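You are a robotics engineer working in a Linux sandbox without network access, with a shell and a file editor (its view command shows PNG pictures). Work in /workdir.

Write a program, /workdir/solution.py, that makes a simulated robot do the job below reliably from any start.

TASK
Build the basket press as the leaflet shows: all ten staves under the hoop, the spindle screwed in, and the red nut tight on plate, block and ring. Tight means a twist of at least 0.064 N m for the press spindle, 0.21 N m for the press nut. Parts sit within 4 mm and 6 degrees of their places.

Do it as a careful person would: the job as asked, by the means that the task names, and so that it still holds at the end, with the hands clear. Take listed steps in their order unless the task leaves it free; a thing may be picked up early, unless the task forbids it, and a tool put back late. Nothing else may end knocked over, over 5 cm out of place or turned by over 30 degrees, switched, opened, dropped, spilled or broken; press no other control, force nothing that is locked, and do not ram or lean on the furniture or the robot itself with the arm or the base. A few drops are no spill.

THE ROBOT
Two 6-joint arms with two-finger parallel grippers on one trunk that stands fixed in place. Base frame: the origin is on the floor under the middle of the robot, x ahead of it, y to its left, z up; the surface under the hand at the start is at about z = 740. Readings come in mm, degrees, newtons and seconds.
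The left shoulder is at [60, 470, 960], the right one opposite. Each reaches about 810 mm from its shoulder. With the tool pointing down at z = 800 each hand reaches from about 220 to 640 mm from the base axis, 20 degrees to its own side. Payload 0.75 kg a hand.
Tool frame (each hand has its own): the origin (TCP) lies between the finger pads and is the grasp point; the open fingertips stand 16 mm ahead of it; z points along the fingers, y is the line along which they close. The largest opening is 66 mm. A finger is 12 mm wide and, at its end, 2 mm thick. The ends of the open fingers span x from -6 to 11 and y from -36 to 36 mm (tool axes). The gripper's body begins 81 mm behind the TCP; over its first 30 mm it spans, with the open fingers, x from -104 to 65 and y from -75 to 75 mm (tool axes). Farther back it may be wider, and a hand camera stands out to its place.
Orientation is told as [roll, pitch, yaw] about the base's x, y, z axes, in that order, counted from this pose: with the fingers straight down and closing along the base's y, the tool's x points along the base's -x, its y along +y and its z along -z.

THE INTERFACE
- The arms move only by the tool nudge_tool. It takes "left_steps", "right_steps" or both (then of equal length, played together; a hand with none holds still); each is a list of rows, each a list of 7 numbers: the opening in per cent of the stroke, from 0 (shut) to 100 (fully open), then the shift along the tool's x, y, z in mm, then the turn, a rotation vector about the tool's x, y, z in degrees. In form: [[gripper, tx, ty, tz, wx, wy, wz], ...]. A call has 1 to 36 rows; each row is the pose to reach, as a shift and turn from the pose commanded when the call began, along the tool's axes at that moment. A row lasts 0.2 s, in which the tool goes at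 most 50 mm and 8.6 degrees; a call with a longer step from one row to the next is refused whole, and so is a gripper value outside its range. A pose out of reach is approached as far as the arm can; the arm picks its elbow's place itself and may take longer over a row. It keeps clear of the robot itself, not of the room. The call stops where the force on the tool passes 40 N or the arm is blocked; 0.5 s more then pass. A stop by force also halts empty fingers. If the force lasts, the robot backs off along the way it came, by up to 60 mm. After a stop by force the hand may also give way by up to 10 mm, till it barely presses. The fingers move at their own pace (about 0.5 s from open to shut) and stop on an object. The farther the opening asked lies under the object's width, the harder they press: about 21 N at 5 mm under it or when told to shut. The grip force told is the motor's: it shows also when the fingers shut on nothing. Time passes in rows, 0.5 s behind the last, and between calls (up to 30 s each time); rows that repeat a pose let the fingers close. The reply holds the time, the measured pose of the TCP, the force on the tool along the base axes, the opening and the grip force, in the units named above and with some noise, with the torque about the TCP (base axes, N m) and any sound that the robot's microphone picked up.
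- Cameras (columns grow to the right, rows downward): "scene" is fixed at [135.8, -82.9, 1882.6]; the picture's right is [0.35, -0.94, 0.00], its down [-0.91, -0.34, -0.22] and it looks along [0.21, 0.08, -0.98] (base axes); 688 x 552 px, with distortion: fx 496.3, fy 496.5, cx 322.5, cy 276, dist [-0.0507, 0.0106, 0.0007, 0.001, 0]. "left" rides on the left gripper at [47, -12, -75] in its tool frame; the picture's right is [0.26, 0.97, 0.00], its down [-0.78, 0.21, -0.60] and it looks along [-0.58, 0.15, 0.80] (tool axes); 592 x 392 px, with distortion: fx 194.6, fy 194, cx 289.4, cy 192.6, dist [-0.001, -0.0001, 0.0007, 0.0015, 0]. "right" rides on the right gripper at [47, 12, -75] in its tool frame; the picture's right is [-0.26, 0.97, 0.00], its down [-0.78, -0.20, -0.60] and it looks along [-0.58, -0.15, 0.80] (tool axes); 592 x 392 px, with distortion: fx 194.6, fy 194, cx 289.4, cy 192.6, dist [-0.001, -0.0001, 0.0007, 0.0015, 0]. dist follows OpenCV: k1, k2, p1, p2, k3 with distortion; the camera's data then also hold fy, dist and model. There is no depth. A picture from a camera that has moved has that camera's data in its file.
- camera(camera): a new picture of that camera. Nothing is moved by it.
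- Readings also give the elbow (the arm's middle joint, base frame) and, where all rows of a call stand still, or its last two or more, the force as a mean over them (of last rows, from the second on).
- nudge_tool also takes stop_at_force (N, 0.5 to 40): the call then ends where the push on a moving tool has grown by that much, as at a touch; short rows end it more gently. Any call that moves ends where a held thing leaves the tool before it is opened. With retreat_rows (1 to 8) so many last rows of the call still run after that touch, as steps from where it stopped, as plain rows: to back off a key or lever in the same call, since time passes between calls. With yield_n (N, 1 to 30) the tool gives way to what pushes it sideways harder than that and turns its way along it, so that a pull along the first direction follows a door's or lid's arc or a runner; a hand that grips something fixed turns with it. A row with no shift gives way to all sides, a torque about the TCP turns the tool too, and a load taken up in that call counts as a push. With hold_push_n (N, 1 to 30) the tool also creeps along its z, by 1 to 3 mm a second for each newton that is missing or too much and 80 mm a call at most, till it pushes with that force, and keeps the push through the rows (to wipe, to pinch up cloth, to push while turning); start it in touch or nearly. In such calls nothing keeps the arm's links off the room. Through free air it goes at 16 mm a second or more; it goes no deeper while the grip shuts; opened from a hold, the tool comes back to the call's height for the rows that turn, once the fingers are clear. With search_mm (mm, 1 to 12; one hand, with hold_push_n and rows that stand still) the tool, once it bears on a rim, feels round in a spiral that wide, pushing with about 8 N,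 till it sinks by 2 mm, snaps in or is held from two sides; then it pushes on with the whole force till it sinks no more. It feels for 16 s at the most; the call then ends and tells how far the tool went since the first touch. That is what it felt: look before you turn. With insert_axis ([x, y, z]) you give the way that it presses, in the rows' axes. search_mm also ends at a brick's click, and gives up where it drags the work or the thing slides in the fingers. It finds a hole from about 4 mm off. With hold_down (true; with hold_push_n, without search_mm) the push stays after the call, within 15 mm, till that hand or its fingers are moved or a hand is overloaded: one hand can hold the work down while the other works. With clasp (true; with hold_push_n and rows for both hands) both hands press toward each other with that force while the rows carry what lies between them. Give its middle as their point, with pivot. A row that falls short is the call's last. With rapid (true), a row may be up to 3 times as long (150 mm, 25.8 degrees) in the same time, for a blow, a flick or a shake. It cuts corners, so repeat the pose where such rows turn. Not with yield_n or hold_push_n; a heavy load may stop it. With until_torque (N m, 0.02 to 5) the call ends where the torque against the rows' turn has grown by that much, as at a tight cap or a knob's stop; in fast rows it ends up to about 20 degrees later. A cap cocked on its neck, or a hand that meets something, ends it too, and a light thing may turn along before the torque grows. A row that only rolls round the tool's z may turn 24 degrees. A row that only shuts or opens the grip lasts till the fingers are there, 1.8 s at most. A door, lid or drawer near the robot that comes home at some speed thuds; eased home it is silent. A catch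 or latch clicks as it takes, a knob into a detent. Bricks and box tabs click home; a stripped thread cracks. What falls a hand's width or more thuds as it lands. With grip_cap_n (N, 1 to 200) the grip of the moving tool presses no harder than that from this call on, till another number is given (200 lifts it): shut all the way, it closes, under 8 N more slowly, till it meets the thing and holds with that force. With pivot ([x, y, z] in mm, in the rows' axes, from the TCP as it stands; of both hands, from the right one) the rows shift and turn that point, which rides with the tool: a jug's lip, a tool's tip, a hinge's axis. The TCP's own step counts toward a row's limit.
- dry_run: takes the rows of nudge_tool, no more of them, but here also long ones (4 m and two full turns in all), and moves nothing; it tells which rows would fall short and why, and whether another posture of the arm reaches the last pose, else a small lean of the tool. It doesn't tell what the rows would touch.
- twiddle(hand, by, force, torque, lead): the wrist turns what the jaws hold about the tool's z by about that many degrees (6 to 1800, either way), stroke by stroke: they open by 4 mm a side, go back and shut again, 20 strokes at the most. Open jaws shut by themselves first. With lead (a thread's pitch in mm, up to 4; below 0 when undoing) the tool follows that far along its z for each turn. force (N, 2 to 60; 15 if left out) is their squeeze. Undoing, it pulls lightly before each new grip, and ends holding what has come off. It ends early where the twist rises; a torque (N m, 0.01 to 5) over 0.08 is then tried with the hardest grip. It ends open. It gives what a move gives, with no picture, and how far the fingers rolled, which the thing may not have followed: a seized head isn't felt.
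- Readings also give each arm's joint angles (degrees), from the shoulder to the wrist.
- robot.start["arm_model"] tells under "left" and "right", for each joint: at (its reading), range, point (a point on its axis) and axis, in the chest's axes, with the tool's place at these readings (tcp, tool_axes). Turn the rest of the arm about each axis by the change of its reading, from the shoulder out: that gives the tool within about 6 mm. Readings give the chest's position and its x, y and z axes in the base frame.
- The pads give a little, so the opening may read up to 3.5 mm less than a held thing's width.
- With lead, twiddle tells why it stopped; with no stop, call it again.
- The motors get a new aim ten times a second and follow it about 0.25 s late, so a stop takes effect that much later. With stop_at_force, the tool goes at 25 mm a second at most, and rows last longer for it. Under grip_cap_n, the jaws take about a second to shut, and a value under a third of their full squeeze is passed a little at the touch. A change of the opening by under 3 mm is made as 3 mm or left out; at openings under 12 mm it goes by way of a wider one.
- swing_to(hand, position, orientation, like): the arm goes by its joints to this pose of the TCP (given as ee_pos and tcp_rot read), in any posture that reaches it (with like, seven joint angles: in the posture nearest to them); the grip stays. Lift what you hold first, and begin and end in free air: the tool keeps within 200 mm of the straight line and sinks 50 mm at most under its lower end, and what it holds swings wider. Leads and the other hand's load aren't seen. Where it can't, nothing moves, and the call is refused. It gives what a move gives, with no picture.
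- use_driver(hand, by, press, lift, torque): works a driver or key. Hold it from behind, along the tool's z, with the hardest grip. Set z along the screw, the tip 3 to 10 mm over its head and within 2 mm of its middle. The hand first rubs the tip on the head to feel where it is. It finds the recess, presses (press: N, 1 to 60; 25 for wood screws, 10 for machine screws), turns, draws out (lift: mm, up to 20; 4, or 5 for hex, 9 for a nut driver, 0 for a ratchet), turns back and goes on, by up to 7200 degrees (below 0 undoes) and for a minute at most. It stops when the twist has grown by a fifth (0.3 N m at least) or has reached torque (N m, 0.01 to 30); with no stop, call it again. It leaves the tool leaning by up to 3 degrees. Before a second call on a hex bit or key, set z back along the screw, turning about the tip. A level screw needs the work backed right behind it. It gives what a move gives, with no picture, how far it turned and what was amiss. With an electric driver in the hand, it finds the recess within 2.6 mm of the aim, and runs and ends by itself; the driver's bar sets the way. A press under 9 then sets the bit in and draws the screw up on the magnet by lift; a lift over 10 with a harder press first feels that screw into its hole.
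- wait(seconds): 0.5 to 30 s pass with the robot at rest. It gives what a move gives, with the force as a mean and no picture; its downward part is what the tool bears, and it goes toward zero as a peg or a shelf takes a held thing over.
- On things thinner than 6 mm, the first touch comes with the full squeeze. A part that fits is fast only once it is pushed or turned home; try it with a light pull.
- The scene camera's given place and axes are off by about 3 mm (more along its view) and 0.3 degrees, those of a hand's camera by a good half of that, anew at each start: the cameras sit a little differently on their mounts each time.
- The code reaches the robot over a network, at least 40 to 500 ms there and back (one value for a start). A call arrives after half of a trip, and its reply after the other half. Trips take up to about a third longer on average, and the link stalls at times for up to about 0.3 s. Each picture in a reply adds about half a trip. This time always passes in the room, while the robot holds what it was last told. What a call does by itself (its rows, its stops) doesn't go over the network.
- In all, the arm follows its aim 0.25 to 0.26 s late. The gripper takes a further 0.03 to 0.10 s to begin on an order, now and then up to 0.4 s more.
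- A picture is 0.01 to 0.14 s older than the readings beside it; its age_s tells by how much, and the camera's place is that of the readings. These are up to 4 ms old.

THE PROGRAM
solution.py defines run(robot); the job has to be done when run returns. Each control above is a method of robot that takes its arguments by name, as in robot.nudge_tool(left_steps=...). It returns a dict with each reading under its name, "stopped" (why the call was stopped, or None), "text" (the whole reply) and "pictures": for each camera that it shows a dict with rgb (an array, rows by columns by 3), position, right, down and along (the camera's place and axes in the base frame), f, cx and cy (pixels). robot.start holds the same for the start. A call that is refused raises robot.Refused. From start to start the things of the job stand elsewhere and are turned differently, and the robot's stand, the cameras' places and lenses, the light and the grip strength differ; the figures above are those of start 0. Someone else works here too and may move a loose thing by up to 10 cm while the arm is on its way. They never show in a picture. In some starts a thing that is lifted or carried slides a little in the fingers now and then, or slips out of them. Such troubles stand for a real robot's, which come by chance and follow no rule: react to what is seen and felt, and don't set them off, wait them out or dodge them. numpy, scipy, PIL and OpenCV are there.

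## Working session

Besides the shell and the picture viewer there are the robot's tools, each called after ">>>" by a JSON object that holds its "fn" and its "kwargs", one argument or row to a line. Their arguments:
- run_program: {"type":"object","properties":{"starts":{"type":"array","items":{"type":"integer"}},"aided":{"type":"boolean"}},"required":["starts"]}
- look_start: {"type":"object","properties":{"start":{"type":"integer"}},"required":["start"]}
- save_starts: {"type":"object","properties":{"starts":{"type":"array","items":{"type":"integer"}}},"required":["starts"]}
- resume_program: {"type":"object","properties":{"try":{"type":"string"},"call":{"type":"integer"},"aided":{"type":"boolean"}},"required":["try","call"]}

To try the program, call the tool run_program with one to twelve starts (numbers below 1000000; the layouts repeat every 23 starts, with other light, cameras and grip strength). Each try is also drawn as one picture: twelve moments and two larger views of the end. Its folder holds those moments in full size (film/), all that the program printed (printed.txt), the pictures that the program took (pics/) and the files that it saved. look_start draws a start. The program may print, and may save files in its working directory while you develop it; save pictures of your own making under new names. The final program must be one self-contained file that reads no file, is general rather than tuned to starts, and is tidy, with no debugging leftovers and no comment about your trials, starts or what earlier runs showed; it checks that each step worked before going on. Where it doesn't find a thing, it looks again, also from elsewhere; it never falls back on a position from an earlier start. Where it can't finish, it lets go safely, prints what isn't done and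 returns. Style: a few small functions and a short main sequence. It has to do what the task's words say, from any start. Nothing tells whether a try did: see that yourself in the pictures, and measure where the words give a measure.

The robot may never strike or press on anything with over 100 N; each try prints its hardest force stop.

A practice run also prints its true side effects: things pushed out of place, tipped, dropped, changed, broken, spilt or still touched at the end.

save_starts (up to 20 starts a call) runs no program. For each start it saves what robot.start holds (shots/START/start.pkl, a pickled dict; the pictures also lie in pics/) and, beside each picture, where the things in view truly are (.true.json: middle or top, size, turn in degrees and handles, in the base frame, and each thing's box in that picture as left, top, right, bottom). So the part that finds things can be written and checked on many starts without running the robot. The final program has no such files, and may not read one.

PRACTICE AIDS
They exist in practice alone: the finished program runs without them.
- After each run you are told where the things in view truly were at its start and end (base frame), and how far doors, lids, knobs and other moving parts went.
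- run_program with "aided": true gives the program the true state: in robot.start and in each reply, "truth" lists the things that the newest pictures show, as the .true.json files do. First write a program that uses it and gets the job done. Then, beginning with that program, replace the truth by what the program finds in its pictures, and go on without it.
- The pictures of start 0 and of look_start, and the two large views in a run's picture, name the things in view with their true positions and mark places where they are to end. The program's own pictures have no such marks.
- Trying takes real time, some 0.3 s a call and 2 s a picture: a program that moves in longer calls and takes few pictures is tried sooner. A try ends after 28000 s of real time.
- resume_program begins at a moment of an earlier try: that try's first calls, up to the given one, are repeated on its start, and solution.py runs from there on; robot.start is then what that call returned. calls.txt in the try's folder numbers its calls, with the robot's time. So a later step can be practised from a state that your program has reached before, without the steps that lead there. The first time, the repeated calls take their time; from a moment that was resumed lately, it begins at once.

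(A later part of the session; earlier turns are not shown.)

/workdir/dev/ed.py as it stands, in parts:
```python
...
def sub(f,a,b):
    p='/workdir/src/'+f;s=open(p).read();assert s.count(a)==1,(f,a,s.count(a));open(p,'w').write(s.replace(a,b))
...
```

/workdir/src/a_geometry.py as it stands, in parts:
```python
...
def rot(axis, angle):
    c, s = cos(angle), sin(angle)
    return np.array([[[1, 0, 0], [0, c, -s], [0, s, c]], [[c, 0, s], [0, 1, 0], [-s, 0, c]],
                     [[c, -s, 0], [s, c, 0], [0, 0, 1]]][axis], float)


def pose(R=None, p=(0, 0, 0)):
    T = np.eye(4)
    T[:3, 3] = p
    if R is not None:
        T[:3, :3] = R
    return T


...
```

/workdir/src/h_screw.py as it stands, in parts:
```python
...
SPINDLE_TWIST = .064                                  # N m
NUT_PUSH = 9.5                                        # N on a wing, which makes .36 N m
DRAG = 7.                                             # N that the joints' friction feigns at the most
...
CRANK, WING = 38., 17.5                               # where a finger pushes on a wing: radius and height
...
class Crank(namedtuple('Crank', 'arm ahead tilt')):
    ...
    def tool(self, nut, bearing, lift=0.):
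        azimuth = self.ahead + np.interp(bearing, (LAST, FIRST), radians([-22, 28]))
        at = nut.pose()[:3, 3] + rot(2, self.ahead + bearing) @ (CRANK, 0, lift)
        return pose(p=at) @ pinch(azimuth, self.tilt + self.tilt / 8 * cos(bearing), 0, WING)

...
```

```bash
cd /workdir; cat src/i_main.py src/f_survey.py src/g_install.py
```

```text
# ---------------------------------------------------------------- the job

PATIENCE = 6                      # mishaps in a row after which a step is given up


def stave_order(cell, pockets):
    """The order that leaves most room for the last pockets, and leaves these to a hand that can fetch the staves."""
    staves = [t for t in cell.every('stave') if t not in cell.fitted]
    full = {k: t for k, t in product(pockets, staves) if pocket(cell, k).under(t)}
    loose = [t for t in staves if t not in full.values()]
    far = {arm: bool(loose) and choose(cell, loose, None, usable_grips(cell, loose, [arm]), [arm]).cost > 20
           for arm in cell.arms}
    order, left, bare = [], list(pockets), copy(cell)
    bare.things = [t for t in cell.things if t not in full.values()]

    def cost_as_last(k):
        bare.fences = cell.fences + [(BODIES['stave'], pocket(cell, j).pose()) for j in left if j != k]
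        return 15 * (k in full) + min(choose(bare, [], pocket(cell, k), GRIPS['stave'], [arm]).cost
                                      + far[arm] * (12 if order else 40) for arm in cell.arms)

    while left:
        order.insert(0, min(left, key=cost_as_last))
        left.remove(order[0])
    return order


def set_staves(cell, pockets):
    """Fills these pockets. After a mishap, staves may be moved from one of them to another to make room."""
    del cell.fitted[pockets[0]:]
    for k in stave_order(cell, pockets):
        say('POCKET', k, mark(cell))  #dbg
        install(cell, 'stave', pocket(cell, k))


def hoop_seat(cell):
    return Seat(cell.the('base'), flat(0, 0, FLOOR + 85, radians(-72)), evenly(10), 15, (2, 5, 8))


def centre_hoop(cell, limit):
    """The staves have play in their pockets; shifts the hoop to the middle if they lean."""
    hoop, seat = cell.the('hoop'), hoop_seat(cell)

    def unsettle():
        for thing in cell.fitted:
            thing.loosen(1)

    for _ in range(4):
        if norm(hoop.local()[:2, 3]) < limit:
            return
        _, arm, grip, take, _ = choose(cell, [hoop], None, GRIPS['hoop'], cell.arms)
        if arm is None:
            break
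        reach_for(cell, arm, *take.choice, grip.spread)
        eyes = [arm] + post(cell, cell.other(arm), [hoop], [arm.q])
        close_on(arm, grip, 'hoop')
        for _ in range(4):
            unsettle()
            sight(cell, eyes, seat.parent)
            miss = (seat.pose() - hoop.pose())[:3, 3] * (1, 1, 0)
            say('  centring', miss, arm.force, truth(cell, hoop))  #dbg
            if norm(miss) < 1:
                break
            arm.settle(np.zeros(3), arm.link.pose()[:3, 3] + .8 * miss)
        arm.grip(grip.spread)
        leave(cell, arm)
        unsettle()
        confirm(cell, hoop, seat, 0, eyes)
    if norm(hoop.local()[:2, 3]) > 4:
        print('The hoop may sit too far off the middle.')


def look_over(cell):
    """Looks at the finished press, and puts the hoop right if it has shifted."""
    base = cell.the('base')
    for thing in cell.fitted:
        thing.loosen(.5)
    if refit(inspect(cell, [cell.the('hoop'), base]), cell.kit(base), [arm.link for arm in cell.arms]) < SEEN - .1:
        raise Trouble('the press does not look as it should')
    say('  hoop', cell.the('hoop').local()[:3, 3], truth(cell, cell.the('hoop')))  #dbg
    centre_hoop(cell, 3)


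STEPS = {
    'finding the parts': find_parts,
    'the first five staves': lambda cell: set_staves(cell, range(5)),
    'the other five staves': lambda cell: set_staves(cell, range(5, 10)),
    'the hoop': lambda cell: install(cell, 'hoop', hoop_seat(cell)),
    'centring the hoop': lambda cell: centre_hoop(cell, 2.4),
    'starting the spindle': lambda cell: install(cell, 'spindle', axle_seat(cell, -1, 3.5, (0,), 30)),
    'screwing the spindle in': lambda cell: screw_spindle(cell, cell.the('spindle')),
    'the plate': lambda cell: install(cell, 'plate', axle_seat(cell, 0, 136, (3, 12, 20, 28, 36))),
    'the block': lambda cell: install(cell, 'block', axle_seat(cell, 88, 48, (3, 10, 18))),
    'the ring': lambda cell: install(cell, 'ring', axle_seat(cell, 110, 26, (3, 8))),
    'starting the nut': lambda cell: install(cell, 'nut', axle_seat(cell, 132.5, 3.5, (0,), 23)),
    'tightening the nut': lambda cell: screw_nut(cell, cell.the('nut')),
    'the last look': look_over,
}


def attempt(cell, step):
    """Does a step, going on with it after a mishap for as long as that gets anywhere. Returns whether it is done."""
    mishaps = []
    while mishaps.count(len(cell.fitted)) < PATIENCE:
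        try:
            if not cell.__dict__.pop('mended', True): recover(cell)  #dbg
            if mishaps:
                recover(cell)
            STEPS[step](cell)
            return True
        except Trouble as trouble:
            print(f'Trouble with {step}: {trouble}.')
            say('TROUBLE', trouble, mark(cell))  #dbg
            mishaps.append(len(cell.fitted))
    return False


def stand_down(cell):
    """Sets down what is still held and takes the hands away."""
    with suppress(Trouble):
        free_hands(cell)
    for arm in cell.arms:
        with suppress(Trouble):
            park(cell, arm)


def run(robot):
    cell, undone = Cell(robot), list(STEPS)
    cell, undone = resumed(cell, undone)  #dbg
    say('STEP', undone[0], mark(cell, undone))  #dbg
    while undone and attempt(cell, undone[0]):
        undone.pop(0)
        say('STEP', undone[:1], mark(cell, undone))  #dbg
    stand_down(cell)
    print('Not done: ' + ', '.join(undone) if undone else 'The press is built.')
# ---------------------------------------------------------------- finding things

MESH = 2.                         # mm per cell of the maps
BENCH = (130, 898), (-700, 596)
YAWS = {'base': range(-18, 18, 6), 'leaflet': range(-8, 9, 2), 'rack': range(0, 180, 3), 'nut': range(0, 180, 8),
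        'holder': range(0, 90, 10)}
STATIONS = [[(350, 360, -5, -8), (450, 360, 22, -8), (450, 100, 22, -8), (350, 100, -5, -8)],     # x, y, tilt, azimuth
            [(300, 230, -15, -8), (540, 420, 45, 0), (540, 220, 45, -8), (480, 40, 38, -25)]]
UNSEEN = Body(box((200, 900), (-700, 900), (TABLE, 915))), np.eye(4)
NEXT_DOOR = 440.                  # how far to the left of the base the next workplace begins
NEXT_WORKPLACE = Body(box((150, 900), (NEXT_DOOR, 1200), (TABLE, 860)), box((150, 900), (700, 1200), (TABLE, 960)))


def plan_edges(parts):
    """The level edges that show from above, by height: places and doubled directions, as complex numbers."""
    eye, out = np.array([0, 0, 1e5]), {}
    solids = [(solid, T) for body, T in parts for solid in body.solids]
    lines = [tf(T, line) for solid, T in solids for line in solid.edges(tf(inv(T), eye))]
    for a, b in (pair for line in lines for pair in pairwise(line) if abs(pair[0][2] - pair[1][2]) < .1):
        n = int(norm(b - a) / MESH) + 1
        points = a + (np.arange(n)[:, None] + .5) / n * (b - a)
        hidden = np.any([solid.hides(tf(inv(T), eye), tf(inv(T), points), -.6) for solid, T in solids], axis=0)
        for x, y, z in points[~hidden]:
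            out.setdefault(round(z / 4) * 4, []).append((x + 1j * y, norm(b - a) / n * np.exp(2j * heading(b - a))))
    return {z: np.array(edges).T for z, edges in out.items()}


def edge_map(view, X, Y, z):
    """The picture's edges laid onto the plane at that height, as doubled directions."""
    uv = view.project(np.dstack([X, Y, np.full_like(X, TABLE + z)]), view.eye())
    return edge_field(view.sample(uv)) * view.inside(uv)


def match_map(edges, spectra, yaw, slack):
    """How well the edges, turned by yaw, match all pictures at each place, give or take slack."""
    total, stencils, size = sum(abs(d).sum() for _, d in edges.values()), {}, 2 * int(slack / MESH) + 1
    for z, (places, directions) in edges.items():
        stencil, at = np.zeros_like(spectra[0][z]), np.round(places * np.exp(1j * yaw) / MESH)
        np.add.at(stencil, (at.real.astype(int), at.imag.astype(int)), directions * np.exp(2j * yaw) / total)
        stencils[z] = fft2(stencil).conj()
    matches = (ifft2(sum(spectrum[z] * stencils[z] for z in edges)).real.clip(0) for spectrum in spectra)
    return cv2.blur(sum(cv2.dilate(m, np.ones((size, size))) ** 2 for m in matches), (size // 2 | 1,) * 2)


def candidates(cell, thing, views, slack):
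    """Places on the table where the thing may stand, the likeliest first."""
    kit = cell.kit(thing)
    edges = plan_edges([(thing.body, np.eye(4))] + [(t.body, t.local()) for t in kit[1:]])
    X, Y = np.meshgrid(*[np.arange(*span, MESH) for span in BENCH], indexing='ij')
    spectra = [{z: fft2(edge_map(view, X, Y, z)) for z in edges} for view in views]
    score, turned = np.zeros_like(X), np.zeros_like(X)
    for yaw in radians(YAWS.get(thing.kind, [0])):
        match = match_map(edges, spectra, yaw, slack)
        turned[match > score], score = yaw, np.maximum(score, match)
    score[Y > cell.the('base').pose()[1, 3] + NEXT_DOOR] = 0
    ground = np.c_[X.ravel(), Y.ravel(), np.full(X.size, TABLE + 3)]
    for other in (t for t in cell.things if t not in kit and t.parent is None):
        points = tf(inv(other.pose()), ground)
        score[np.min([s.distance(points) for s in other.body.solids], axis=0).reshape(X.shape) < 8] = 0
    while score.max() > 0:
        best = np.unravel_index(score.argmax(), score.shape)
        yield flat(X[best], Y[best], TABLE, turned[best])
        score[np.hypot(X - X[best], Y - Y[best]) < 25] = 0


def find(cell, thing, views):
    """Looks for a thing that stands on the table. Returns whether it is there."""
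    belief, slack, trials = cell.belief, 24 if thing.kind == 'base' else 8, []
    sigma = (slack * .7, 25 if thing.kind == 'leaflet' else slack * .7, .2, .1, .1, 4)
    x, P = belief.x, belief.P
    for T in islice(candidates(cell, thing, views, slack), 4):
        belief.x, belief.P = x, P
        thing.put(T, sigma)
        trials.append((fit_all(views, cell.kit(thing), .55), T, belief.x, belief.P))
        if trials[-1][0] > .8:
            break
    say('  find', thing.kind, [(round(float(t[0]), 2), t[1][:2, 3].tolist()) for t in trials])  #dbg
    for share, T, *state in sorted(trials, key=lambda trial: -trial[0])[:2]:
        thing.put(T, sigma)
        belief.x, belief.P = state
        if thing.kind == 'leaflet' and share > .3:      # an obstacle only: its shape is too rough to learn from
            T, belief.x, belief.P = thing.pose(), x, P
            thing.put(T, ON_TABLE)
            return True
        if share > .55 or share > .3 and refit(inspect(cell, cell.kit(thing)), cell.kit(thing), [thing]) > SEEN:
            return True
    belief.x, belief.P = x, P
    thing.put(NOWHERE, sigma)
    return False


def scan(cell, stations):
    """Pictures of the table: one from above with the arms out of the way, and one from each hand at each station."""
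    for arm in sorted(cell.arms, key=lambda arm: -abs(arm.link.pose()[1, 3])):
        park(cell, arm)
    views = [cell.view()]
    for arm in (arm for arm in cell.arms if not arm.held):
        side = np.sign(SHOULDER[arm.side][1])
        for x, y, tilt, azimuth in stations:
            q = arm.link.solve(pose(leaning(side * radians(azimuth), radians(tilt)), (x, side * y, 985)))
            if q is not None:
                travel(cell, arm, q)
                views.append(cell.view(arm))
        park(cell, arm)
    return views


def look_around(cell, target):
    """Pictures of a place from directions that lie far apart, never twice the same."""
    for arm in cell.arms:
        park(cell, arm)
    views, target = [cell.view()], target + cell.rng.normal(size=3) * 10
    for arm, count in zip(sorted(cell.arms, key=lambda arm: -norm(target - SHOULDER[arm.side])), (4, 7)):
        def novelty(q):
            ray = unit(tf(arm.link.pose(q), arm.mount[:3, 3]) - target)
            apart = min(norm(ray - unit(view.eye()[:3, 3] - target)) for view in views)
            return apart + ray[2] / 2 + cell.rng.random() / 10

        postures = list(viewpoints(Space(cell, arm), target, (260, 340)))
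        while postures and len(views) < count:
            postures.sort(key=novelty)
            with suppress(Trouble):
                travel(cell, arm, postures.pop())
                views.append(cell.view(arm))
                refit(views[-1:], cell.landmarks(), [arm.link])
        park(cell, arm)
    return views


def survey(cell, things):
    """Finds these things, wherever they stand. Till then the arms keep above all that may be on the table."""
    views = []
    cell.fences.append(UNSEEN)
    try:
        for stations in STATIONS:
            views += scan(cell, stations)
            things = [thing for thing in things if not find(cell, thing, views)]
            if not things:
                return
    finally:
        cell.fences.pop()
    raise Trouble('not found: ' + ', '.join(thing.kind for thing in things))


def calibrate(cell, arm):
    """Looks at the base from those postures in which the hand's place is least sure."""
    postures = list(viewpoints(Space(cell, arm), cell.the('base').pose()[:3, 3], [330], (0, 60, -60, 120, -120)))
    for _ in range(4):
        say('  doubt', np.percentile([arm.link.doubt(q) for q in postures], [0, 50, 100]), len(postures))  #dbg
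        postures.sort(key=lambda q: arm.link.doubt(q) * cell.rng.uniform(.95, 1))
        travel(cell, arm, postures.pop())
        before = arm.link.pose()  #dbg
        refit([cell.view(arm)], cell.landmarks(), [arm.link])
        say('  calibrated', np.degrees(arm.q), err(arm.link.pose(), before))  #dbg
    park(cell, arm)


def find_parts(cell):
    survey(cell, [thing for thing in cell.things if thing.parent is None])
    base = cell.the('base')
    cell.fences = [(NEXT_WORKPLACE, flat(0, base.pose()[1, 3], 0)), (leaflet_body(900), cell.the('leaflet').pose())]
    for arm in cell.arms:
        calibrate(cell, arm)
# ---------------------------------------------------------------- getting a part to its seat

class Ghost(namedtuple('Ghost', 'kind depth T')):
    """A part as it would stand somewhere."""

    def pose(self):
        return self.T


Work = namedtuple('Work', 'thing seat')


def pocket(cell, k):
    return Seat(cell.the('base'), POCKETS[k], evenly(2), 18, (0, 5, 9))


def table_spots(cell, kind):
    spots = [flat(x, y, TABLE) for y in (0, 70, -70, 140, -140, 250, -250) for x in (360, 300, 420)]
    return [Seat(None, T, evenly(24), 0, (1,)) for T in spots
            if all(t.body.distance(tf(inv(t.pose()) @ T, BODIES[kind].cloud), 30) > 25 for t in cell.standing())]


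def stopovers(cell, kind):
    """Free places where a part can stand for a while."""
    if kind == 'spindle':
        return [Seat(cell.the('holder'), flat(0, 0, 6), evenly(24), 34, (0, 8))]
    if kind == 'stave':
        seats = [Seat(cell.the('rack'), S, evenly(2), 18, (0, 5, 9)) for S in SLOTS]
        seats += [pocket(cell, k) for k in range(5 if len(cell.fitted) < 5 else 10)]
        staves = [t for t in cell.standing() if t.kind == kind]
        return [seat for seat in seats if not any(
            seat.under(t) or t.body.distance(tf(inv(t.pose()) @ seat.pose(), t.body.cloud), 2) <= 1 for t in staves)]
    return table_spots(cell, kind)


def usable_grips(cell, things, arms):
    """The grips worth trying on these things; those that have just failed cost more."""
    kind = things[0].kind
    grips = GRIPS[kind]
    if not all(thing.upright() for thing in things):
        grips = [g for g in grips + FALLEN_GRIPS.get(kind, []) if choose(cell, things, None, [g], arms).arm]
    return [g._replace(cost=g.cost + 6 * sum(g.tool is failed.tool for failed in cell.failed_grips)) for g in grips]


def spindle_move(cell, spindle, grips, seat, plan):
    """Passes the spindle to the other hand if that one is better placed, or stands a fallen one up in its holder."""
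    ideal, holder = choose(cell, [], seat, GRIPS['spindle'], cell.arms), stopovers(cell, 'spindle')[0]
    if ideal.cost < plan.cost - (2.5 if spindle.upright() and ideal.arm is not plan.arm else 10):
        low = PASSING_GRIPS if spindle.upright() else [grip for grip in grips if grip.tool[2, 3] < 75]
        if (first := choose(cell, [spindle], OFFER, low, [cell.other(ideal.arm)])).cost < max(plan.cost - 10, 8):
            return first, OFFER
        if not spindle.upright() and (first := choose(cell, [spindle], holder, grips, cell.arms)).cost < plan.cost - 10:
            return first, holder
    return plan, seat


def next_move(cell, things, seat):
    """A plan for one of the things, and where it ends: on the seat or, if that is too awkward, half way."""
    kind, arms = things[0].kind, [arm for arm in cell.arms if not arm.held]
    grips = usable_grips(cell, things, arms)
    plan, end = choose(cell, things, seat, grips, arms), seat
    if not grips or len(arms) < 2:
        return plan, end
    if kind == 'spindle':
        return spindle_move(cell, things[0], grips, seat, plan)
    least = plan.cost - 10
    if plan.cost > 12 and choose(cell, [], seat, GRIPS[kind], arms).cost < least:
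        for stop in islice(stopovers(cell, kind), 12):
            second = choose(cell, [Ghost(kind, stop.mouth, stop.pose())], seat, GRIPS[kind], arms)
            first = choose(cell, things, stop, grips, arms) if second.cost < least else second
            if max(first.cost, second.cost) < least:
                plan, end, least = first, stop, max(first.cost, second.cost) - 2
    return plan, end


def first_move(cell, things, seat):
    """As next_move, but a fallen part that is hard to get at is first pushed into the open."""
    plan, end = next_move(cell, things, seat)
    for _ in range(3):
        if plan.cost < 30 or not any(shove(cell, thing, seat) for thing in things):
            break
        plan, end = next_move(cell, things, seat)
    return plan, end


def plan_move(cell, things, seat):
    """The next move toward the seat; a part that has gone astray comes first if it can be got at."""
    astray = [t for t in things if t.parent in (None, cell.the('base'))]
    groups = (astray, 0), ([t for t in things if t not in astray], 25)
    moves = [(*first_move(cell, group, seat), wait) for group, wait in groups if group]
    moves = [move for move in moves if move[0].arm]
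    if not moves:
        cell.work = Work((astray or things)[0], seat)
        raise Trouble(f'neither hand can bring the {things[0].kind} to its place')
    return min(moves, key=lambda move: move[0].cost + move[2])[:2]


def install(cell, kind, seat):
    """Brings a part of that kind onto the seat, unless one stands there."""
    things = [t for t in cell.every(kind) if t not in cell.fitted]
    for _ in range(5):
        for thing in (t for t in things if t.parent is seat.parent and seat.under(t)):
            cell.fitted.append(thing)
            cell.work, cell.failed_grips = None, []
            return
        plan, end = plan_move(cell, things, seat)
        say('plan', kind, describe(plan), 'to', 'seat' if end is seat else end.pose()[:3, 3], now(cell))  #dbg
        (thing, tool), arm = plan.take.choice, plan.arm
        things, cell.work, unsure = [thing], Work(thing, end), kind == 'spindle' or not thing.upright()
        cell.failed_grips.append(plan.grip)
        pick(cell, arm, plan.grip, thing, tool)
        if end is OFFER:
            travel(cell, arm, arm.link.solve(plan.give.poses[0]))
        else:
            if unsure:
                show(cell, arm)
            place(cell, arm, end, plan.give.choice)
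        cell.failed_grips.pop()
    raise Trouble(f'the {kind} is not in its place')
```

```bash
cd /workdir; cat src/c_vision.py; cat dev/ws.py dev/y23.py dev/ed.py
```

```text
# ---------------------------------------------------------------- what is known, and how well

NOWHERE = flat(5000, 0, TABLE)
SEEN = .45                        # the share of a thing's edges that proves it to be there

# How far things may be off: mm along x, y, z, and degrees about them.
ON_TABLE, IN_HAND = (2.5, 2.5, .1, .05, .05, 2), (1.2, .3, 1.2, .5, 1.5, .5)
IN_SEAT = defaultdict(lambda: (.4, .4, .1, .2, .2, .3), stave=(.3, .3, .1, .8, .3, .4), hoop=(2, 2, .1, .2, .2, .3))


def adjoint(T):
    """Turns a small motion given in the frame T into one about the base's origin."""
    R = T[:3, :3]
    return np.block([[R, np.cross(T[:3, 3], R.T).T], [np.zeros((3, 3)), R]])


class Belief:
    """Mean and covariance of all the small errors."""

    def __init__(self):
        self.x, self.P = np.zeros(0), np.zeros((0, 0))

    def add(self, size):
        self.x, self.P = np.pad(self.x, (0, size)), np.pad(self.P, (0, size))
        return np.arange(len(self.x) - size, len(self.x))

    def fade(self, index, sigma, keep=0.):
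        """Keeps only that share of what was known of these errors."""
        factor = np.ones(len(self.x))
        factor[index] = keep
        self.x, self.P = self.x * factor, self.P * np.outer(factor, factor)
        self.loosen(index, np.sqrt(1 - keep ** 2) * sigma)

    def loosen(self, index, sigma):
        self.P = self.P.copy()
        self.P[index, index] += np.square(sigma)


class Frame:
    """A pose that is known up to a small error, alone or riding on a parent."""

    def __init__(self, belief):
        self.belief, self.index = belief, belief.add(6)
        self.parent = self.pivot = self.rest = None

    def put(self, T, sigma, parent=None, pivot=None):
        """Sets the pose within the parent; sigma (mm, degrees) counts in the frame pivot."""
        self.parent, self.pivot = parent, T if pivot is None else pivot
        self.rest = inv(self.pivot) @ T
        self.belief.fade(self.index, np.r_[sigma[:3], radians(sigma[3:])])

    def local(self):
        return self.pivot @ twist(self.belief.x[self.index]) @ self.rest

    def pose(self):
        return self.parent.pose() @ self.local() if self.parent else self.local()

    def motion(self):
        """How this frame moves with each error."""
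        M = self.parent.motion() if self.parent else np.zeros((6, len(self.belief.x)))
        M[:, self.index] += adjoint(self.pose() @ inv(self.rest))
        return M


class Thing(Frame):
    """Something on the table, in a hand, or standing by its depth in a parent thing."""

    def __init__(self, belief, kind):
        super().__init__(belief)
        self.kind, self.body, self.depth = kind, BODIES[kind], 0.
        self.grip = self.lost_at = None

    def middle(self):
        return tf(self.pose(), self.body.middle)

    def upright(self):
        return abs(self.pose()[2, 2]) > .98

    def loosen(self, scale):
        """Allows for its having moved a little in the ways that its support lets it."""
        sigma = IN_HAND if isinstance(self.parent, Linkage) else IN_SEAT[self.kind] if self.parent else ON_TABLE
        self.belief.loosen(self.index, scale * np.r_[sigma[:3], radians(sigma[3:])])


class Linkage:
    """Where a hand truly is: joints have offsets, bend under load and have play."""
    SIGMA = radians([.4, .5, .6, 1.2, 2, 1.5, .2, .3, 8, 8, 25, .4, .4, .4])
    STRAY = np.r_[.5, .5, .5, radians([.25, .25, .3])]

    def __init__(self, belief, side, q):
        self.belief, self.side, self.q = belief, side, q
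        self.index, self.stray = belief.add(14), belief.add(6)
        belief.fade(self.index, self.SIGMA)
        belief.fade(self.stray, self.STRAY)

    def note(self, q):
        self.belief.fade(self.stray, self.STRAY, np.exp(-norm(q - self.q) / .8))
        self.q = q

    def loosen(self, scale):
        """Allows for the hand having moved within the wrist's play."""
        self.belief.loosen(self.stray, scale * self.STRAY)

    def doubt(self, q):
        """How unsure the hand's place is at these readings."""
        A = (jacobian(self.side, q) * np.c_[[1, 1, 1, 100, 100, 100]]) @ self.basis(q)
        return np.trace(A @ self.belief.P[np.ix_(self.index, self.index)] @ A.T) ** .5

    def basis(self, q):
        load = gravity_load(self.side, q)
        return np.c_[np.eye(6), np.diag(load)[:, 1:], np.diag(np.tanh(load / [1, 1, 1, .01, .01, .004]))[:, 3:]]

    def pose(self, q=None):
        q, x = self.q if q is None else q, self.belief.x
        wrist = pose(p=(0, 0, -HAND_LENGTH))
        return fk(self.side, q + self.basis(q) @ x[self.index]) @ wrist @ twist(x[self.stray]) @ inv(wrist)

    def motion(self):
        M = np.zeros((6, len(self.belief.x)))
        M[:, self.index] = jacobian(self.side, self.q, np.zeros(3)) @ self.basis(self.q)
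        M[:, self.stray] = adjoint(self.pose() @ pose(p=(0, 0, -HAND_LENGTH)))
        return M

    def solve(self, T):
        """The joint readings at which the tool truly stands at T, or None."""
        q = ik(self.side, T @ inv(self.pose()) @ fk(self.side, self.q))
        q = ik(self.side, T) if q is None else q
        for _ in range(2):
            if q is not None:
                q = ik(self.side, T @ inv(self.pose(q)) @ fk(self.side, q))
        return q if q is not None and (q > JOINT_LOW).all() and (q < JOINT_HIGH).all() else None

    def nearest(self, T):
        """As solve, but at the edge of the reach it lets the tool lean a little."""
        def miss(q):
            off = inv(T) @ self.pose(q)
            return np.r_[off[:3, 3], 30 * rotvec(off[:3, :3])]

        if (q := self.solve(T)) is not None:
            return q
        fit = least_squares(miss, self.q.clip(JOINT_LOW, JOINT_HIGH), bounds=(JOINT_LOW, JOINT_HIGH))
        return fit.x if norm(fit.fun) < 3 else None


# ---------------------------------------------------------------- pictures

def camera_pose(picture):
    axes = np.array([picture['right'], picture['down'], picture['along']]).T
    return pose(Rotation.from_matrix(axes).as_matrix(), picture['position'])


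def normals(pieces):
    across = (pieces[:, 2] - pieces[:, 0])[:, ::-1] * [1, -1]
    return across / norm(across, axis=1, keepdims=True)


Fit = namedtuple('Fit', 'share count surprise uv normal offset found owner eye')


class View:
    """One picture, with the frame of its camera, the things about, and each arm's joints and opening."""

    def __init__(self, picture, camera, things, stances):
        self.picture, self.camera, self.things, self.stances = picture, camera, things, stances
        self.last, self.tag = None, picture.get('tag', ('s', 0))  #dbg
        self.image = cv2.GaussianBlur(picture['rgb'].astype(np.float32), (0, 0), .6)

    def eye(self):
        link = self.camera.parent
        return link.pose(self.stances[link][0]) @ self.camera.local() if link else self.camera.pose()

    def occluders(self):
        found = [(thing.body, thing.pose(), thing) for thing in self.things]
        for link, (q, opening) in self.stances.items():
            bodies = arm_bodies(link.side, q, opening, link.pose(q))
            found += [(body, T, link) for body, T in bodies[:1 if link is self.camera.parent else None]]
        return found

    def project(self, points, C):
        p, local = self.picture, tf(inv(C), points)
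        x, y = (np.where(local[..., 2] > 1, local[..., i] / np.maximum(local[..., 2], 1), 9) for i in (0, 1))
        k1, k2, p1, p2, _ = p['dist']
        r = np.minimum(x * x + y * y, 4)
        radial = 1 + k1 * r + k2 * r * r
        return np.stack([p['f'] * (x * radial + 2 * p1 * x * y + p2 * (r + 2 * x * x)) + p['cx'],
                         p['fy'] * (y * radial + p1 * (r + 2 * y * y) + 2 * p2 * x * y) + p['cy']], -1)

    def rays(self, uv):
        """The directions, in the camera's frame, in which these pixels look."""
        p = self.picture
        lens = np.array([[p['f'], 0, p['cx']], [0, p['fy'], p['cy']], [0, 0, 1]])
        return np.c_[cv2.undistortPoints(uv[:, None], lens, np.array(p['dist']))[:, 0], np.ones(len(uv))]

    def inside(self, uv, margin=3):
        return ((uv > margin) & (uv < np.array(self.image.shape[1::-1]) - 1 - margin)).all(-1)

    def sample(self, uv):
        maps = uv.reshape(len(uv), -1, 2).astype(np.float32)
        colours = cv2.remap(self.image, maps, None, cv2.INTER_CUBIC, borderMode=cv2.BORDER_REPLICATE)
        return colours.reshape(*uv.shape[:-1], -1)

    def pieces(self, body, T, C, length=7):
        """Short pieces of the edges that the body doesn't hide itself: three points each, in its frame."""
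        eye, out = tf(inv(T), C[:3, 3]), [np.zeros((0, 3, 3))]
        for line in (line for solid in body.solids for line in solid.edges(eye)):
            line = np.linspace(*line, 13) if len(line) == 2 else line
            uv = self.project(tf(T, line), C)
            shown = self.inside(uv, -60)
            run = np.cumsum([0, *norm(np.diff(uv, axis=0), axis=1) * (shown[1:] & shown[:-1])])
            if run[-1] > 2:
                n = int(np.clip(run[-1] / length + .5, 1, 60))
                at = (np.arange(n)[:, None] + .5) / n * run[-1] + np.array([-.28, 0, .28]) * min(run[-1] / n, 10)
                out.append(np.stack([np.interp(at, run, line[:, i]) for i in range(3)], -1))
        out = np.vstack(out)
        return out[~np.any([s.hides(eye, out[:, 1], -.6) for s in body.solids], axis=0)]

    def in_sight(self, points, C, screens):
        eye, seen = C[:3, 3], self.inside(self.project(points, C))
        for body, T, owner in screens:
            ray, to = points - eye, tf(T, body.middle) - eye
            along = (ray @ to / (ray * ray).sum(1)).clip(0, 1)
            near = seen & (norm(along[:, None] * ray - to, axis=1) < body.radius + 2)
            if near.any():
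                pad = .8 if isinstance(owner, Linkage) else -.3
                hidden = [s.hides(tf(inv(T), eye), tf(inv(T), points[near]), pad) for s in body.solids]
                seen[near] = ~np.any(hidden, axis=0)
        return seen

    def visible(self, thing, C, screens):
        """The middles and the pixels of the thing's pieces that nothing hides."""
        T = thing.pose()
        points = tf(T, self.pieces(thing.body, T, C))
        uv = self.project(points, C)
        length = norm(uv[:, 2] - uv[:, 0], axis=1)
        keep = self.in_sight(points[:, 1], C, [s for s in screens if s[2] is not thing]) & (length < 10)
        return points[keep, 1], uv[keep]

    def edgelets(self, things):
        """Pixels, normals, sensitivity to every error, scale (px per mm) and owner of the visible pieces."""
        C, moved, screens, out = self.camera.pose(), self.camera.motion(), self.occluders(), []
        for k, thing in enumerate(things):
            middle, uv = self.visible(thing, C, screens)
            normal = normals(uv)
            pull = ((self.project(middle[:, None] + .01 * np.eye(3), C) - uv[:, 1:2]) * normal[:, None]).sum(2) / .01
            H = np.c_[pull, np.cross(middle, pull)] @ (thing.motion() - moved)
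            out.append((uv, normal, H, norm(pull, axis=1), np.full(len(uv), k)))
        return [np.concatenate(column) for column in zip(*out)]

    def contrast(self, uv, normal, reach):
        """Offsets across each piece, and the colour step there as a multiple of the least that counts."""
        s = np.arange(-reach - .5, reach + .6, .5)
        colour = self.sample(uv[:, :, None] + s[:, None] * normal[:, None, None]).mean(1)
        return s[1:-1], norm(colour[:, 2:] - colour[:, :-2], axis=2) / (3 + .025 * colour[:, 1:-1].mean(2))

    def search(self, uv, normal, A, rng):
        """The errors, in units of sigma, under which the most pieces fall on edges."""
        power, V = np.linalg.eigh(A.T @ A / len(A))
        wide = power > max([.06, *power[-9:-8]])
        if not wide.any():
            return np.zeros(A.shape[1])
        B, V = A @ V[:, wide], V[:, wide].T
        reach = int(np.clip(3.5 * np.percentile(norm(B, axis=1), 90), 3, 40))
        step = self.contrast(uv, normal, reach)[1]
        step = step / (step + 2.5)
        step = (step - cv2.blur(step, (17, 1))).astype(np.float32)
        rows, pixel = np.arange(len(A)), 1 / np.sqrt(power[wide])
        swarm = np.r_[np.zeros((1, len(V))), rng.normal(size=(2500, len(V))) * 1.3]
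        for blur, kept in ((1.2, 60), (1, 30), (.7, 15), (.4, 8), (.2, 1)):
            at = np.rint(2 * (swarm @ B.T + reach)).astype(int).clip(0, 4 * reach)
            score = cv2.GaussianBlur(step, (11, 1), 2 * blur)[rows, at].sum(1) - .2 * (swarm ** 2).sum(1)
            best = swarm[np.argsort(-score)[:kept]]
            jitter = np.minimum(pixel * 1.2 * blur, .5)
            swarm = np.r_[best, best[rng.integers(kept, size=700)] + rng.normal(size=(700, len(V))) * jitter]
        return best[0] @ V

    def peaks(self, uv, normal):
        """For each piece the offset and strength of the nearest edge."""
        s, step = self.contrast(uv, normal, 3)
        before, here, after = step[:, :-2], step[:, 1:-1], step[:, 2:]
        merit = np.where((here >= before) & (here > after), np.sqrt(here) * np.exp(-s[1:-1] ** 2 / 3), 0)
        rows, i = np.arange(len(uv)), merit.argmax(1)
        a, b, c = before[rows, i], here[rows, i], after[rows, i]
        return s[i + 1] + (.25 * (c - a) / np.maximum(2 * b - a - c, 1e-6)).clip(-.3, .3), b * (merit[rows, i] > 0)

    def fit(self, things, least=.5, commit=True):
        """Fits the things' edges. Returns the share of them found, and learns from them if that is enough."""
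        link = self.camera.parent
        if link is None:
            return self.adjust(things, least, commit)
        now = link.q
        link.note(self.stances[link][0])
        share = self.adjust(things, least, commit)
        link.note(now)
        return share

    def adjust(self, things, least, commit):
        belief = self.camera.belief
        self.last = None  #dbg
        start, rng = belief.x, np.random.default_rng(0)
        uv, normal, H, scale, owner = self.edgelets(things)
        if len(uv) < 6:
            return None
        used = np.flatnonzero(abs(H).max(0) > 1e-6)
        values, vectors = np.linalg.eigh(belief.P[np.ix_(used, used)] * np.outer(*[abs(H[:, used]).max(0)] * 2))
        vectors, values = vectors[:, values > 1e-6], values[values > 1e-6]
        root = belief.P[:, used] @ (abs(H[:, used]).max(0)[:, None] * vectors / np.sqrt(values))
        z = self.search(uv, normal, H @ root, rng)
        for _ in range(3):
            belief.x = start + root @ z
            uv, normal, H, scale, owner = self.edgelets(things)
            if len(uv) < 6:
                belief.x = start
                return None
            offset, strength = self.peaks(uv, normal)
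            A, left, spread = H @ root, offset, np.hypot(.3, .2 * scale)
            wanted, trust = offset + A @ z, strength ** 2 / (strength ** 2 + 3) / (1.5 * spread) ** 2
            for _ in range(4):
                weight = trust / (1 + (left / (1.5 * spread)) ** 2) ** 2
                information = np.eye(len(z)) + A.T @ (weight[:, None] * A)
                z = np.linalg.solve(information, A.T @ (weight * wanted))
                left = wanted - A @ z
        found = (strength > 1) & (abs(left) < 2 * spread)
        self.last = Fit(found.mean(), found.sum(), norm(z), uv[:, 1], normal, offset, found, owner, self.camera.pose())
        belief.x = start
        if found.mean() >= least and commit:
            belief.x = start + root @ z
            belief.P = belief.P - root @ (np.eye(len(z)) - np.linalg.inv(information)) @ root.T
        return found.mean()


def fit_all(views, things, least=.5):
    """Fits the things in several pictures, the clearest first. Returns the share of their edges found."""
    if len(views) > 2:
        trials = [(view.last.count * share ** 3, view) for view in views if (share := view.fit(things, commit=False))]
        views = [view for _, view in sorted(trials, key=lambda trial: -trial[0])]
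    found = [view.last.found for view in views if view.fit(things, least) is not None]
    return sum(map(sum, found)) / (sum(map(len, found)) + 5)


def refit(views, things, loose):
    """As fit_all, but takes the loose frames to have moved where that explains clearly more edges."""
    belief, best = things[0].belief, (-1,)
    x, P = belief.x, belief.P
    tried = []  #dbg
    for scale in (0, 2, 5) if loose else (0,):
        belief.x, belief.P = x, P
        for frame in loose:
            frame.loosen(scale)
        share = fit_all(views, things)
        tried.append('%.2f' % share)  #dbg
        if share > best[0] + .08:
            best = share, belief.x, belief.P
            tried[-1] += '*'  #dbg
        if best[0] > (.55 if scale else .72):
            break
    share, belief.x, belief.P = best
    say('    fit', things[0].kind, len(things), *tried, *[v.last and '%s%d:%.2f/%d' % (v.tag[0][0], v.tag[1], v.last.share, len(v.last.found)) for v in views])  #dbg
    return share


def guess(views, thing, places, enough=.72):
    """Tries the thing at each place (the arguments of put) and leaves it at the first of those that fit best.

    Returns the share of its edges found there.
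    """
    belief, best = thing.belief, (-1, (NOWHERE, ON_TABLE), thing.belief.x, thing.belief.P)
    x, P = best[2:]
    tried = []  #dbg
    for place in places:
        belief.x, belief.P = x, P
        thing.put(*place)
        share = fit_all(views, [thing])
        tried.append('%.2f' % share + '*' * int(share > best[0] + .05))  #dbg
        if share > best[0] + .05:
            best = share, place, belief.x, belief.P
        if share > enough:
            break
    thing.put(*best[1])
    belief.x, belief.P = best[2:]
    say('    guess', thing.kind, *tried)  #dbg
    return best[0]
"search benchmark: ws.py k n [filter]"
from w0 import *
FILES=sorted(glob.glob('/workdir/dev/lost/*.pkl'))+FILES
def name(f): return f[-15:-4].replace('/drop0',':').split('/')[-1]
def load(f):
    cell,views,thing,seat,lost,mode=loaddrop(f)
    if mode!='slip':
        for t in cell.things: t.lost_at=None
        thing.lost_at=np.r_[seat[:2],780];seat=None
        if not hasattr(cell,'fences'): cell.fences=[]
    for t in cell.things: t.body=BODIES[t.kind]
    return cell,views,thing,seat,lost
if __name__=='__main__':
  k,n=map(int,sys.argv[1:3]);lib.say=lambda *a:None
  for f in [f for f in FILES if len(sys.argv)<4 or any(a in name(f) for a in sys.argv[3:])][k::n]:
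    cell,views,thing,seat,lost=load(f);t0=time.time();out=[];b=cell.belief;x,P=b.x,b.P
    if not any(l[2]>8 for l in lost): continue
    thing.put(NOWHERE,ON_TABLE);x,P=b.x,b.P
    for T in islice(toppled(cell,thing,views),6):
        b.x,b.P=x,P;thing.put(T@pose(p=-thing.body.middle),(2.5,2.5,.5,.3,.3,2),None,pose(p=T[:3,3]));s=fit_all(views,[thing]);c2=thing.middle()
        l=min(lost,key=lambda l:norm(c2-l[0]));d=norm(c2-l[0])
        out.append('%.0f/%.0f'%(100*thing.merit,100*s)+('*%.0f'%d if d<9 else '~' if d<40 else 'L' if c2[0]>690 else ''));thing.put(NOWHERE,ON_TABLE)
    print(name(f),[l[2] for l in lost if l[2]>8],' '.join(out),'%.0fs'%(time.time()-t0),flush=True)
from replay import *
import sys
run,ck,stop=sys.argv[1],int(sys.argv[2]),int(sys.argv[3]);box={}
def patch(ns):
    g=ns['guess']
    def guess(views,thing,places,*a):
        places=list(places);s=g(views,thing,places,*a)
        if len(views)>4:
            print('share',round(s,2),[v.last and (round(v.last.share,2),len(v.last.found)) for v in views if v.fit([thing],commit=False) is not None]);print(thing.pose().round(2))
            for p in places: print((p[0]@ns['pose'](p=thing.body.middle))[:3,3].round(),p[0][:3,0].round(2),p[0][:3,2].round(2))
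            box['ims']=[overlay(v,[thing],out=330) for v in views[:8]]
        return s
    ns['guess']=guess
replay(run,ck,stop,patch=patch);sheet(box['ims'],'/workdir/view/a.png',4)
import re
def sub(f,a,b):
    p='/workdir/src/'+f;s=open(p).read();assert s.count(a)==1,(f,a,s.count(a));open(p,'w').write(s.replace(a,b))
def cut(f,start,end,new):
    p='/workdir/src/'+f;s=open(p).read();i=s.index(start);j=s.index(end,i) if end else len(s);open(p,'w').write(s[:i]+new+s[j:])
```

```bash
cd /workdir; cat src/b_models.py; cat dev/y22.py; cat dev/grab.py; ls dev/lost | head -40
```

```text
# ---------------------------------------------------------------- the parts (origin: middle of the foot)

TABLE = 740.
FLOOR, COLLAR = 42., 60.          # heights above the table of the base's floor and of its pocket mouths
POCKETS = [flat(0, 0, 0, radians(a)) @ flat(56.6, 0, FLOOR, pi / 2) for a in range(0, 360, 36)]
SLOTS = [flat(x, y, 10) for y in (-40, 40) for x in (-84, -42, 0, 42, 84)]


def outline(xs, ys, z, T=np.eye(4)):
    corners = tf(T, [(xs[0], ys[0], z), (xs[1], ys[0], z), (xs[1], ys[1], z), (xs[0], ys[1], z)])
    return [corners[[i - 1, i]] for i in range(4)]


def base_body():
    marks = outline((-85.5, -72.1), (-27.9, 27.9), FLOOR)
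    for pocket in POCKETS:
        marks += outline((-15.07, 15.07), (-6.45, 6.45), COLLAR - FLOOR, pocket)
    return Body(Tube(92, 0, FLOOR, rims=[(5, FLOOR)], sides=False),
                Tube(100, 30, 58.5, 94.2, rims=[(100, 58.5), (94.2, 58.5)], sides=False),
                Tube(69, FLOOR, COLLAR, 47.5, rims=[], sides=False),
                Hull(list(product((-118, -90), (-5, 5), (33, 51))), marks),
                *[box((85, 110), (-13, 13), (0, 10), T=flat(0, 0, 0, radians(a))) for a in (0, 120, 240)])


def rack_body():
    dividers = [[(x + d, y - 5.8, 28), (x + d, y + 5.8, 28)]
                for x, d, y in product((-63, -21, 21, 63), (-6, 6), (-40, 40))]
    return Body(Hull(list(product((-112, 112), (-65, 65), (0, 9))), dividers), box((-112, 112), (-65, 65), (0, 10), 0),
                *[box((-107.5, 107.5), (y - 4.1, y + 4.1), (10, 28), 0) for y in (-50, -30, 30, 50)])


def stave_body():
    loops = [outline((-14 + d, 14 - d), (-5 + d, 5 - d), z) for d, z in ((2.3, 0), (.15, 2.8), (.15, 97.2), (2.3, 100))]
    uprights = [np.array([low[0], high[0]]) for low, high in zip(loops[1], loops[2])]
    return Body(Hull(np.vstack(sum(loops, [])), sum(loops, uprights)))


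def nut_body():
    across = pose(rot(1, pi / 2), (0, 0, 17.5))
    wings = [Tube(5, a, b, rims=[], T=across) for a, b in ((-40, -15), (15, 40))]
    balls = [Tube(7.3, a, b, rims=[], sides=False, T=across) for a, b in ((-53, -39), (39, 53))]
    return Body(Tube(15, 0, 26, 7, rims=[(14.7, .3), (15, 24.5), (13.6, 26), (7, 26)]), *wings, *balls)


def leaflet_body(left=208):
    face = np.array([(0, left, 0), (0, -208, 0), (145, -208, 265), (145, left, 265)])
    return Body(Hull(np.r_[face, face * (0, 1, 0) + (200, 0, 0)], [face[[i - 1, i]] for i in range(4)]))


BODIES = {
    'base': base_body(),
    'leaflet': leaflet_body(),
    'rack': rack_body(),
    'stave': stave_body(),
    'hoop': Body(Tube(68.2, 0, 19, 64.5, rims=[(68.1, 0), (68.1, 19)]),
                 Tube(68.2, 15, 19, 52.4, rims=[(52.4, 19)], sides=False)),
    'holder': Body(box((-31.5, 31.5), (-31.5, 31.5), (0, 6), 0),
                   Tube(19.5, 6, 40, 8.5, rims=[(19.5, 6), (19.5, 40), (8.5, 40)])),
    'spindle': Body(Tube(4, 0, 9, rims=[(4, 0)]), Tube(6.85, 9, 72, rims=[(6.85, 9)]), Tube(6.6, 72, 142, rims=[]),
                    Tube(5, 142, 146, rims=[(4.5, 146)], sides=False)),
    'plate': Body(Tube(46, 0, 12, 7.5, rims=[(46, 0), (46, 12)]),
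                  Tube(20.8, 12, 88, 7.5, rims=[(20.8, 12), (20.8, 86), (18.8, 88), (7.3, 88)])),
    'block': Body(Tube(26, 0, 22, 7.6, rims=[(25.6, .3), (25.4, 21.6), (8.3, 21.6)])),
    'ring': Body(Tube(18, 0, 10, 7.8, rims=[(17.8, .2), (17.6, 9.8), (9.8, 10), (7.8, 1)])),
    'nut': nut_body(),
}

# ---------------------------------------------------------------- the robot's shape

PAD, TIP = (-4, 10), 16           # the ends of the fingers along the tool's x and z
FINGER = np.array([*product(PAD, (0, 2.5), [TIP + .5]), (21, 2, -38), (21, 19, -38),
                   *product((-23, 24), (2, 26), [-57])])
PALM = Body(box((-28, 28), (-78, 78), (-102, -69)), box((-109, -25), (-27, 27), (-135, -77)),
            box((25, 69), (-34, 34), (-108, -68)), box((-32, 32), (-40, 40), (-225, -100)))
FOREARM = Body(box((-32, 32), (-36, 36), (-20, 300)))
UPPER_ARM = Body(box((-35, 75), (-45, 45), (0, 330)))
STAND = Body(box((0, 178), (-600, 600), (TABLE, 838))), np.eye(4)


@lru_cache(None)
def fingers(opening):
    knuckle = np.array(list(product((-25, 29), (2, 27), (-70, -48))))
    return Body(*[Hull((part + (0, opening / 2, 0)) * (1, s, 1)) for part in (FINGER, knuckle) for s in (1, -1)])


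def arm_bodies(side, q, opening, tool=None):
    chain = frames(side, q)
    tool = chain[-1] if tool is None else tool
    return [(fingers(round(opening)), tool), (PALM, tool), (FOREARM, chain[2]), (UPPER_ARM, chain[1])]
"y22.py RUNS: finger place (bearing, radius, height), tip radius/height, force (onward, outward, up), joint offsets in the last stroke"
from lib import *
import re,glob,sys,os
register()
for d in sorted(sum([glob.glob('/workdir/runs/%s*'%a) for a in sys.argv[1:]],[])):
    txt=open(d+'/o.txt').read()
    m=re.search(r'(\d+) crank (\w+) \[\s*(\S+)\s+(\S+?)\s*\]',txt)
    side=m[2];first=int(re.search(r'(?m)^\s*(\d+)\s+push ',txt)[1]);last=int(re.findall(r'(?m)^\s*(\d+)\s+push ',txt)[-1])
    cks=sorted(int(f[-8:-4]) for f in glob.glob(d+'/ck*.pkl'));n0=[c for c in cks if c>int(m[1])][0];n1=[c for c in cks if c<=int(m[1])][-1]
    aim=pickle.load(open(d+'/ck%04d.pkl'%n1,'rb')).arms[side=='right'].aim
    cell=pickle.load(open(d+'/ck%04d.pkl'%n0,'rb'));arm=cell.arms[side=='right'];nut=cell.the('nut')
    crank=Crank(arm,radians(float(m[3])),radians(float(m[4])));print(d[-3:],m[0]);yaw=None
    for n,name,k,r in pickle.load(open(d+'/log.pkl','rb')):
        if n>n1 and side+'_steps' in k and 'refused' not in r:
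            row=np.array(k[side+'_steps'][-1]);aim=ik(side,fk(side,aim)@twist(np.r_[row[1:4],radians(row[4:])]))
            if first-6<=n<=last:
                arm.read(r);T=arm.link.pose();at=crank.bearing(nut);u=rot(2,crank.ahead+at)[:,0];c=nut.pose()[:3,3]
                p=(T@inv(pinch(heading(T[:,2]),np.arccos(-T[2,2]),0,WING)))[:3,3]-c;tips=tf(T,[(x,0,TIP) for x in PAD])-c
                t=[t for t in r.get('truth') or [] if 'nut' in t['name']]
                print(n,'%.0f r%.0f z%.0f'%(np.degrees(at),norm(p[:2]),p[2]),'tips',*['%.0f/%.0f'%(norm(x[:2]),x[2]) for x in tips],'F %.1f %.1f %.1f'%(crank.push(nut),arm.force@u,arm.force[2]),np.degrees(aim-arm.q+sag(side,arm.q)[0]).round(1),t and t[0]['yaw'])
"grab.py RUN...: saves the state at each first look of a search for a stave"
from replay import *
for run in sys.argv[1:]:
    L=open(f'/workdir/runs/{run}/o.txt').read().split('\n');last=None;todo=[]
    for l in L:
        if l[5:].startswith('TROUBLE'): last=int(l.split()[0]),l
        if 'searched' in l and last:
            if 'stave slipped' in last[1] or 'left the tool' in last[1]: todo.append((last[0],int(l.split()[0])))
            last=None
    for ck,n in todo:
        def patch(ns):
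            def places(cell,thing,seat,views):
                if thing.kind=='stave':
                    robot,cell.robot=cell.robot,None;ns['register']()
                    for v in views: v.image=None;v.last=None
                    true=[t for e in load_log(run)[0] if ck<e[0]<=n and e[1]=='camera' for t in e[3].get('truth') or [] if 'oak' in t['name']]
                    true=list({tuple(t['centre']):t for t in true}.values())
                    pickle.dump((cell,views,thing,seat,true,'slip'),open(f'/workdir/dev/lost/{run[-2:]}_{n}.pkl','wb'));print(run,ck,n,len(views),flush=True)
                raise Stop
            ns['resting_places']=places
        replay(run,ck,n+1,patch=patch)
25_490.pkl
36_165.pkl
36_300.pkl
36_453.pkl
36_552.pkl
36_85.pkl
37_249.pkl
37_427.pkl
40_339.pkl
40_481.pkl
40_533.pkl
41_162.pkl
41_331.pkl
41_551.pkl
42_78.pkl
43_266.pkl
43_302.pkl
43_371.pkl
43_422.pkl
43_74.pkl
```

```bash
cd /workdir; cp -r src /tmp/src_bak_10; export OMP_NUM_THREADS=1 OPENBLAS_NUM_THREADS=1; cd dev; python3 - <<'E'
from ed import *
sub('h_screw.py',"NUT_PUSH = 9.5                                        # N on a wing, which makes .36 N m","NUT_PUSH = 10.                                        # N on a wing, which makes .35 N m or more")
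sub('h_screw.py',"""        at = nut.pose()[:3, 3] + rot(2, self.ahead + bearing) @ (CRANK, 0, lift)
""","""        radius = CRANK + 5 * min(cos(bearing), 0) ** 2        # on the near side it is the fingers' inner edge that pushes
        at = nut.pose()[:3, 3] + rot(2, self.ahead + bearing) @ (radius, 0, lift)
""")
E
python3 grab.py 049_start104 2>&1 | tail -5; cat w0.py | head -40; awk 'length>120' ../src/h_screw.py | grep -v '#dbg'
```

```text
049_start104 261 281 7
import lib
from lib import *
Fit.__new__.__defaults__=(None,)
def loaddrop(f):
    m=sys.modules['prog']=types.ModuleType('prog');m.__dict__.update({k:v for k,v in vars(lib).items() if isinstance(v,type)})
    cell,views,thing,target,true,mode=pickle.load(open(f,'rb'))
    for v in views: v.image=cv2.GaussianBlur(v.picture['rgb'].astype(np.float32),(0,0),.6)
    base=[np.array(t['centre']) for t in true if 'oak' in t['name']]
    known=np.array([tf(t.pose(),t.body.middle) for t in cell.things if t.kind=='stave' and t.pose()[0,3]<2000])
    d=np.array([min(((k-b) for k in known),key=norm) for b in base]);off=np.median(d[norm(d,axis=1)<22],axis=0)
    lost=[(np.array(t['centre'])+off,t['yaw'],t['tilt']) for t in true if 'oak' in t['name'] and (norm(known-off-t['centre'],axis=1).min()>14 or t['tilt']>8)]
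    return cell,views,thing,target,lost,mode
FILES=sorted(glob.glob('/workdir/runs/036_start*/drop*.pkl'))
if __name__=='__main__':
    ims=[]
    for f in FILES[3::4][:4]:
        cell,views,thing,target,lost,mode=loaddrop(f)
        for v in views[:5]:
            c=v.project(target,v.eye());s=90 if v is views[0] else 130;h,w=v.image.shape[:2]
            x0,y0=int(np.clip(c[0]-s,0,w-2*s)),int(np.clip(c[1]-s,0,h-2*s))
            ims.append(cv2.resize(v.picture['rgb'][y0:y0+2*s,x0:x0+2*s],(330,330),interpolation=cv2.INTER_CUBIC))
        print(f[-30:],len(views),[(c.round().tolist(),y,t) for c,y,t in lost])
    sheet(ims,'/workdir/view/a.png',5)
        radius = CRANK + 5 * min(cos(bearing), 0) ** 2        # on the near side it is the fingers' inner edge that pushes
```

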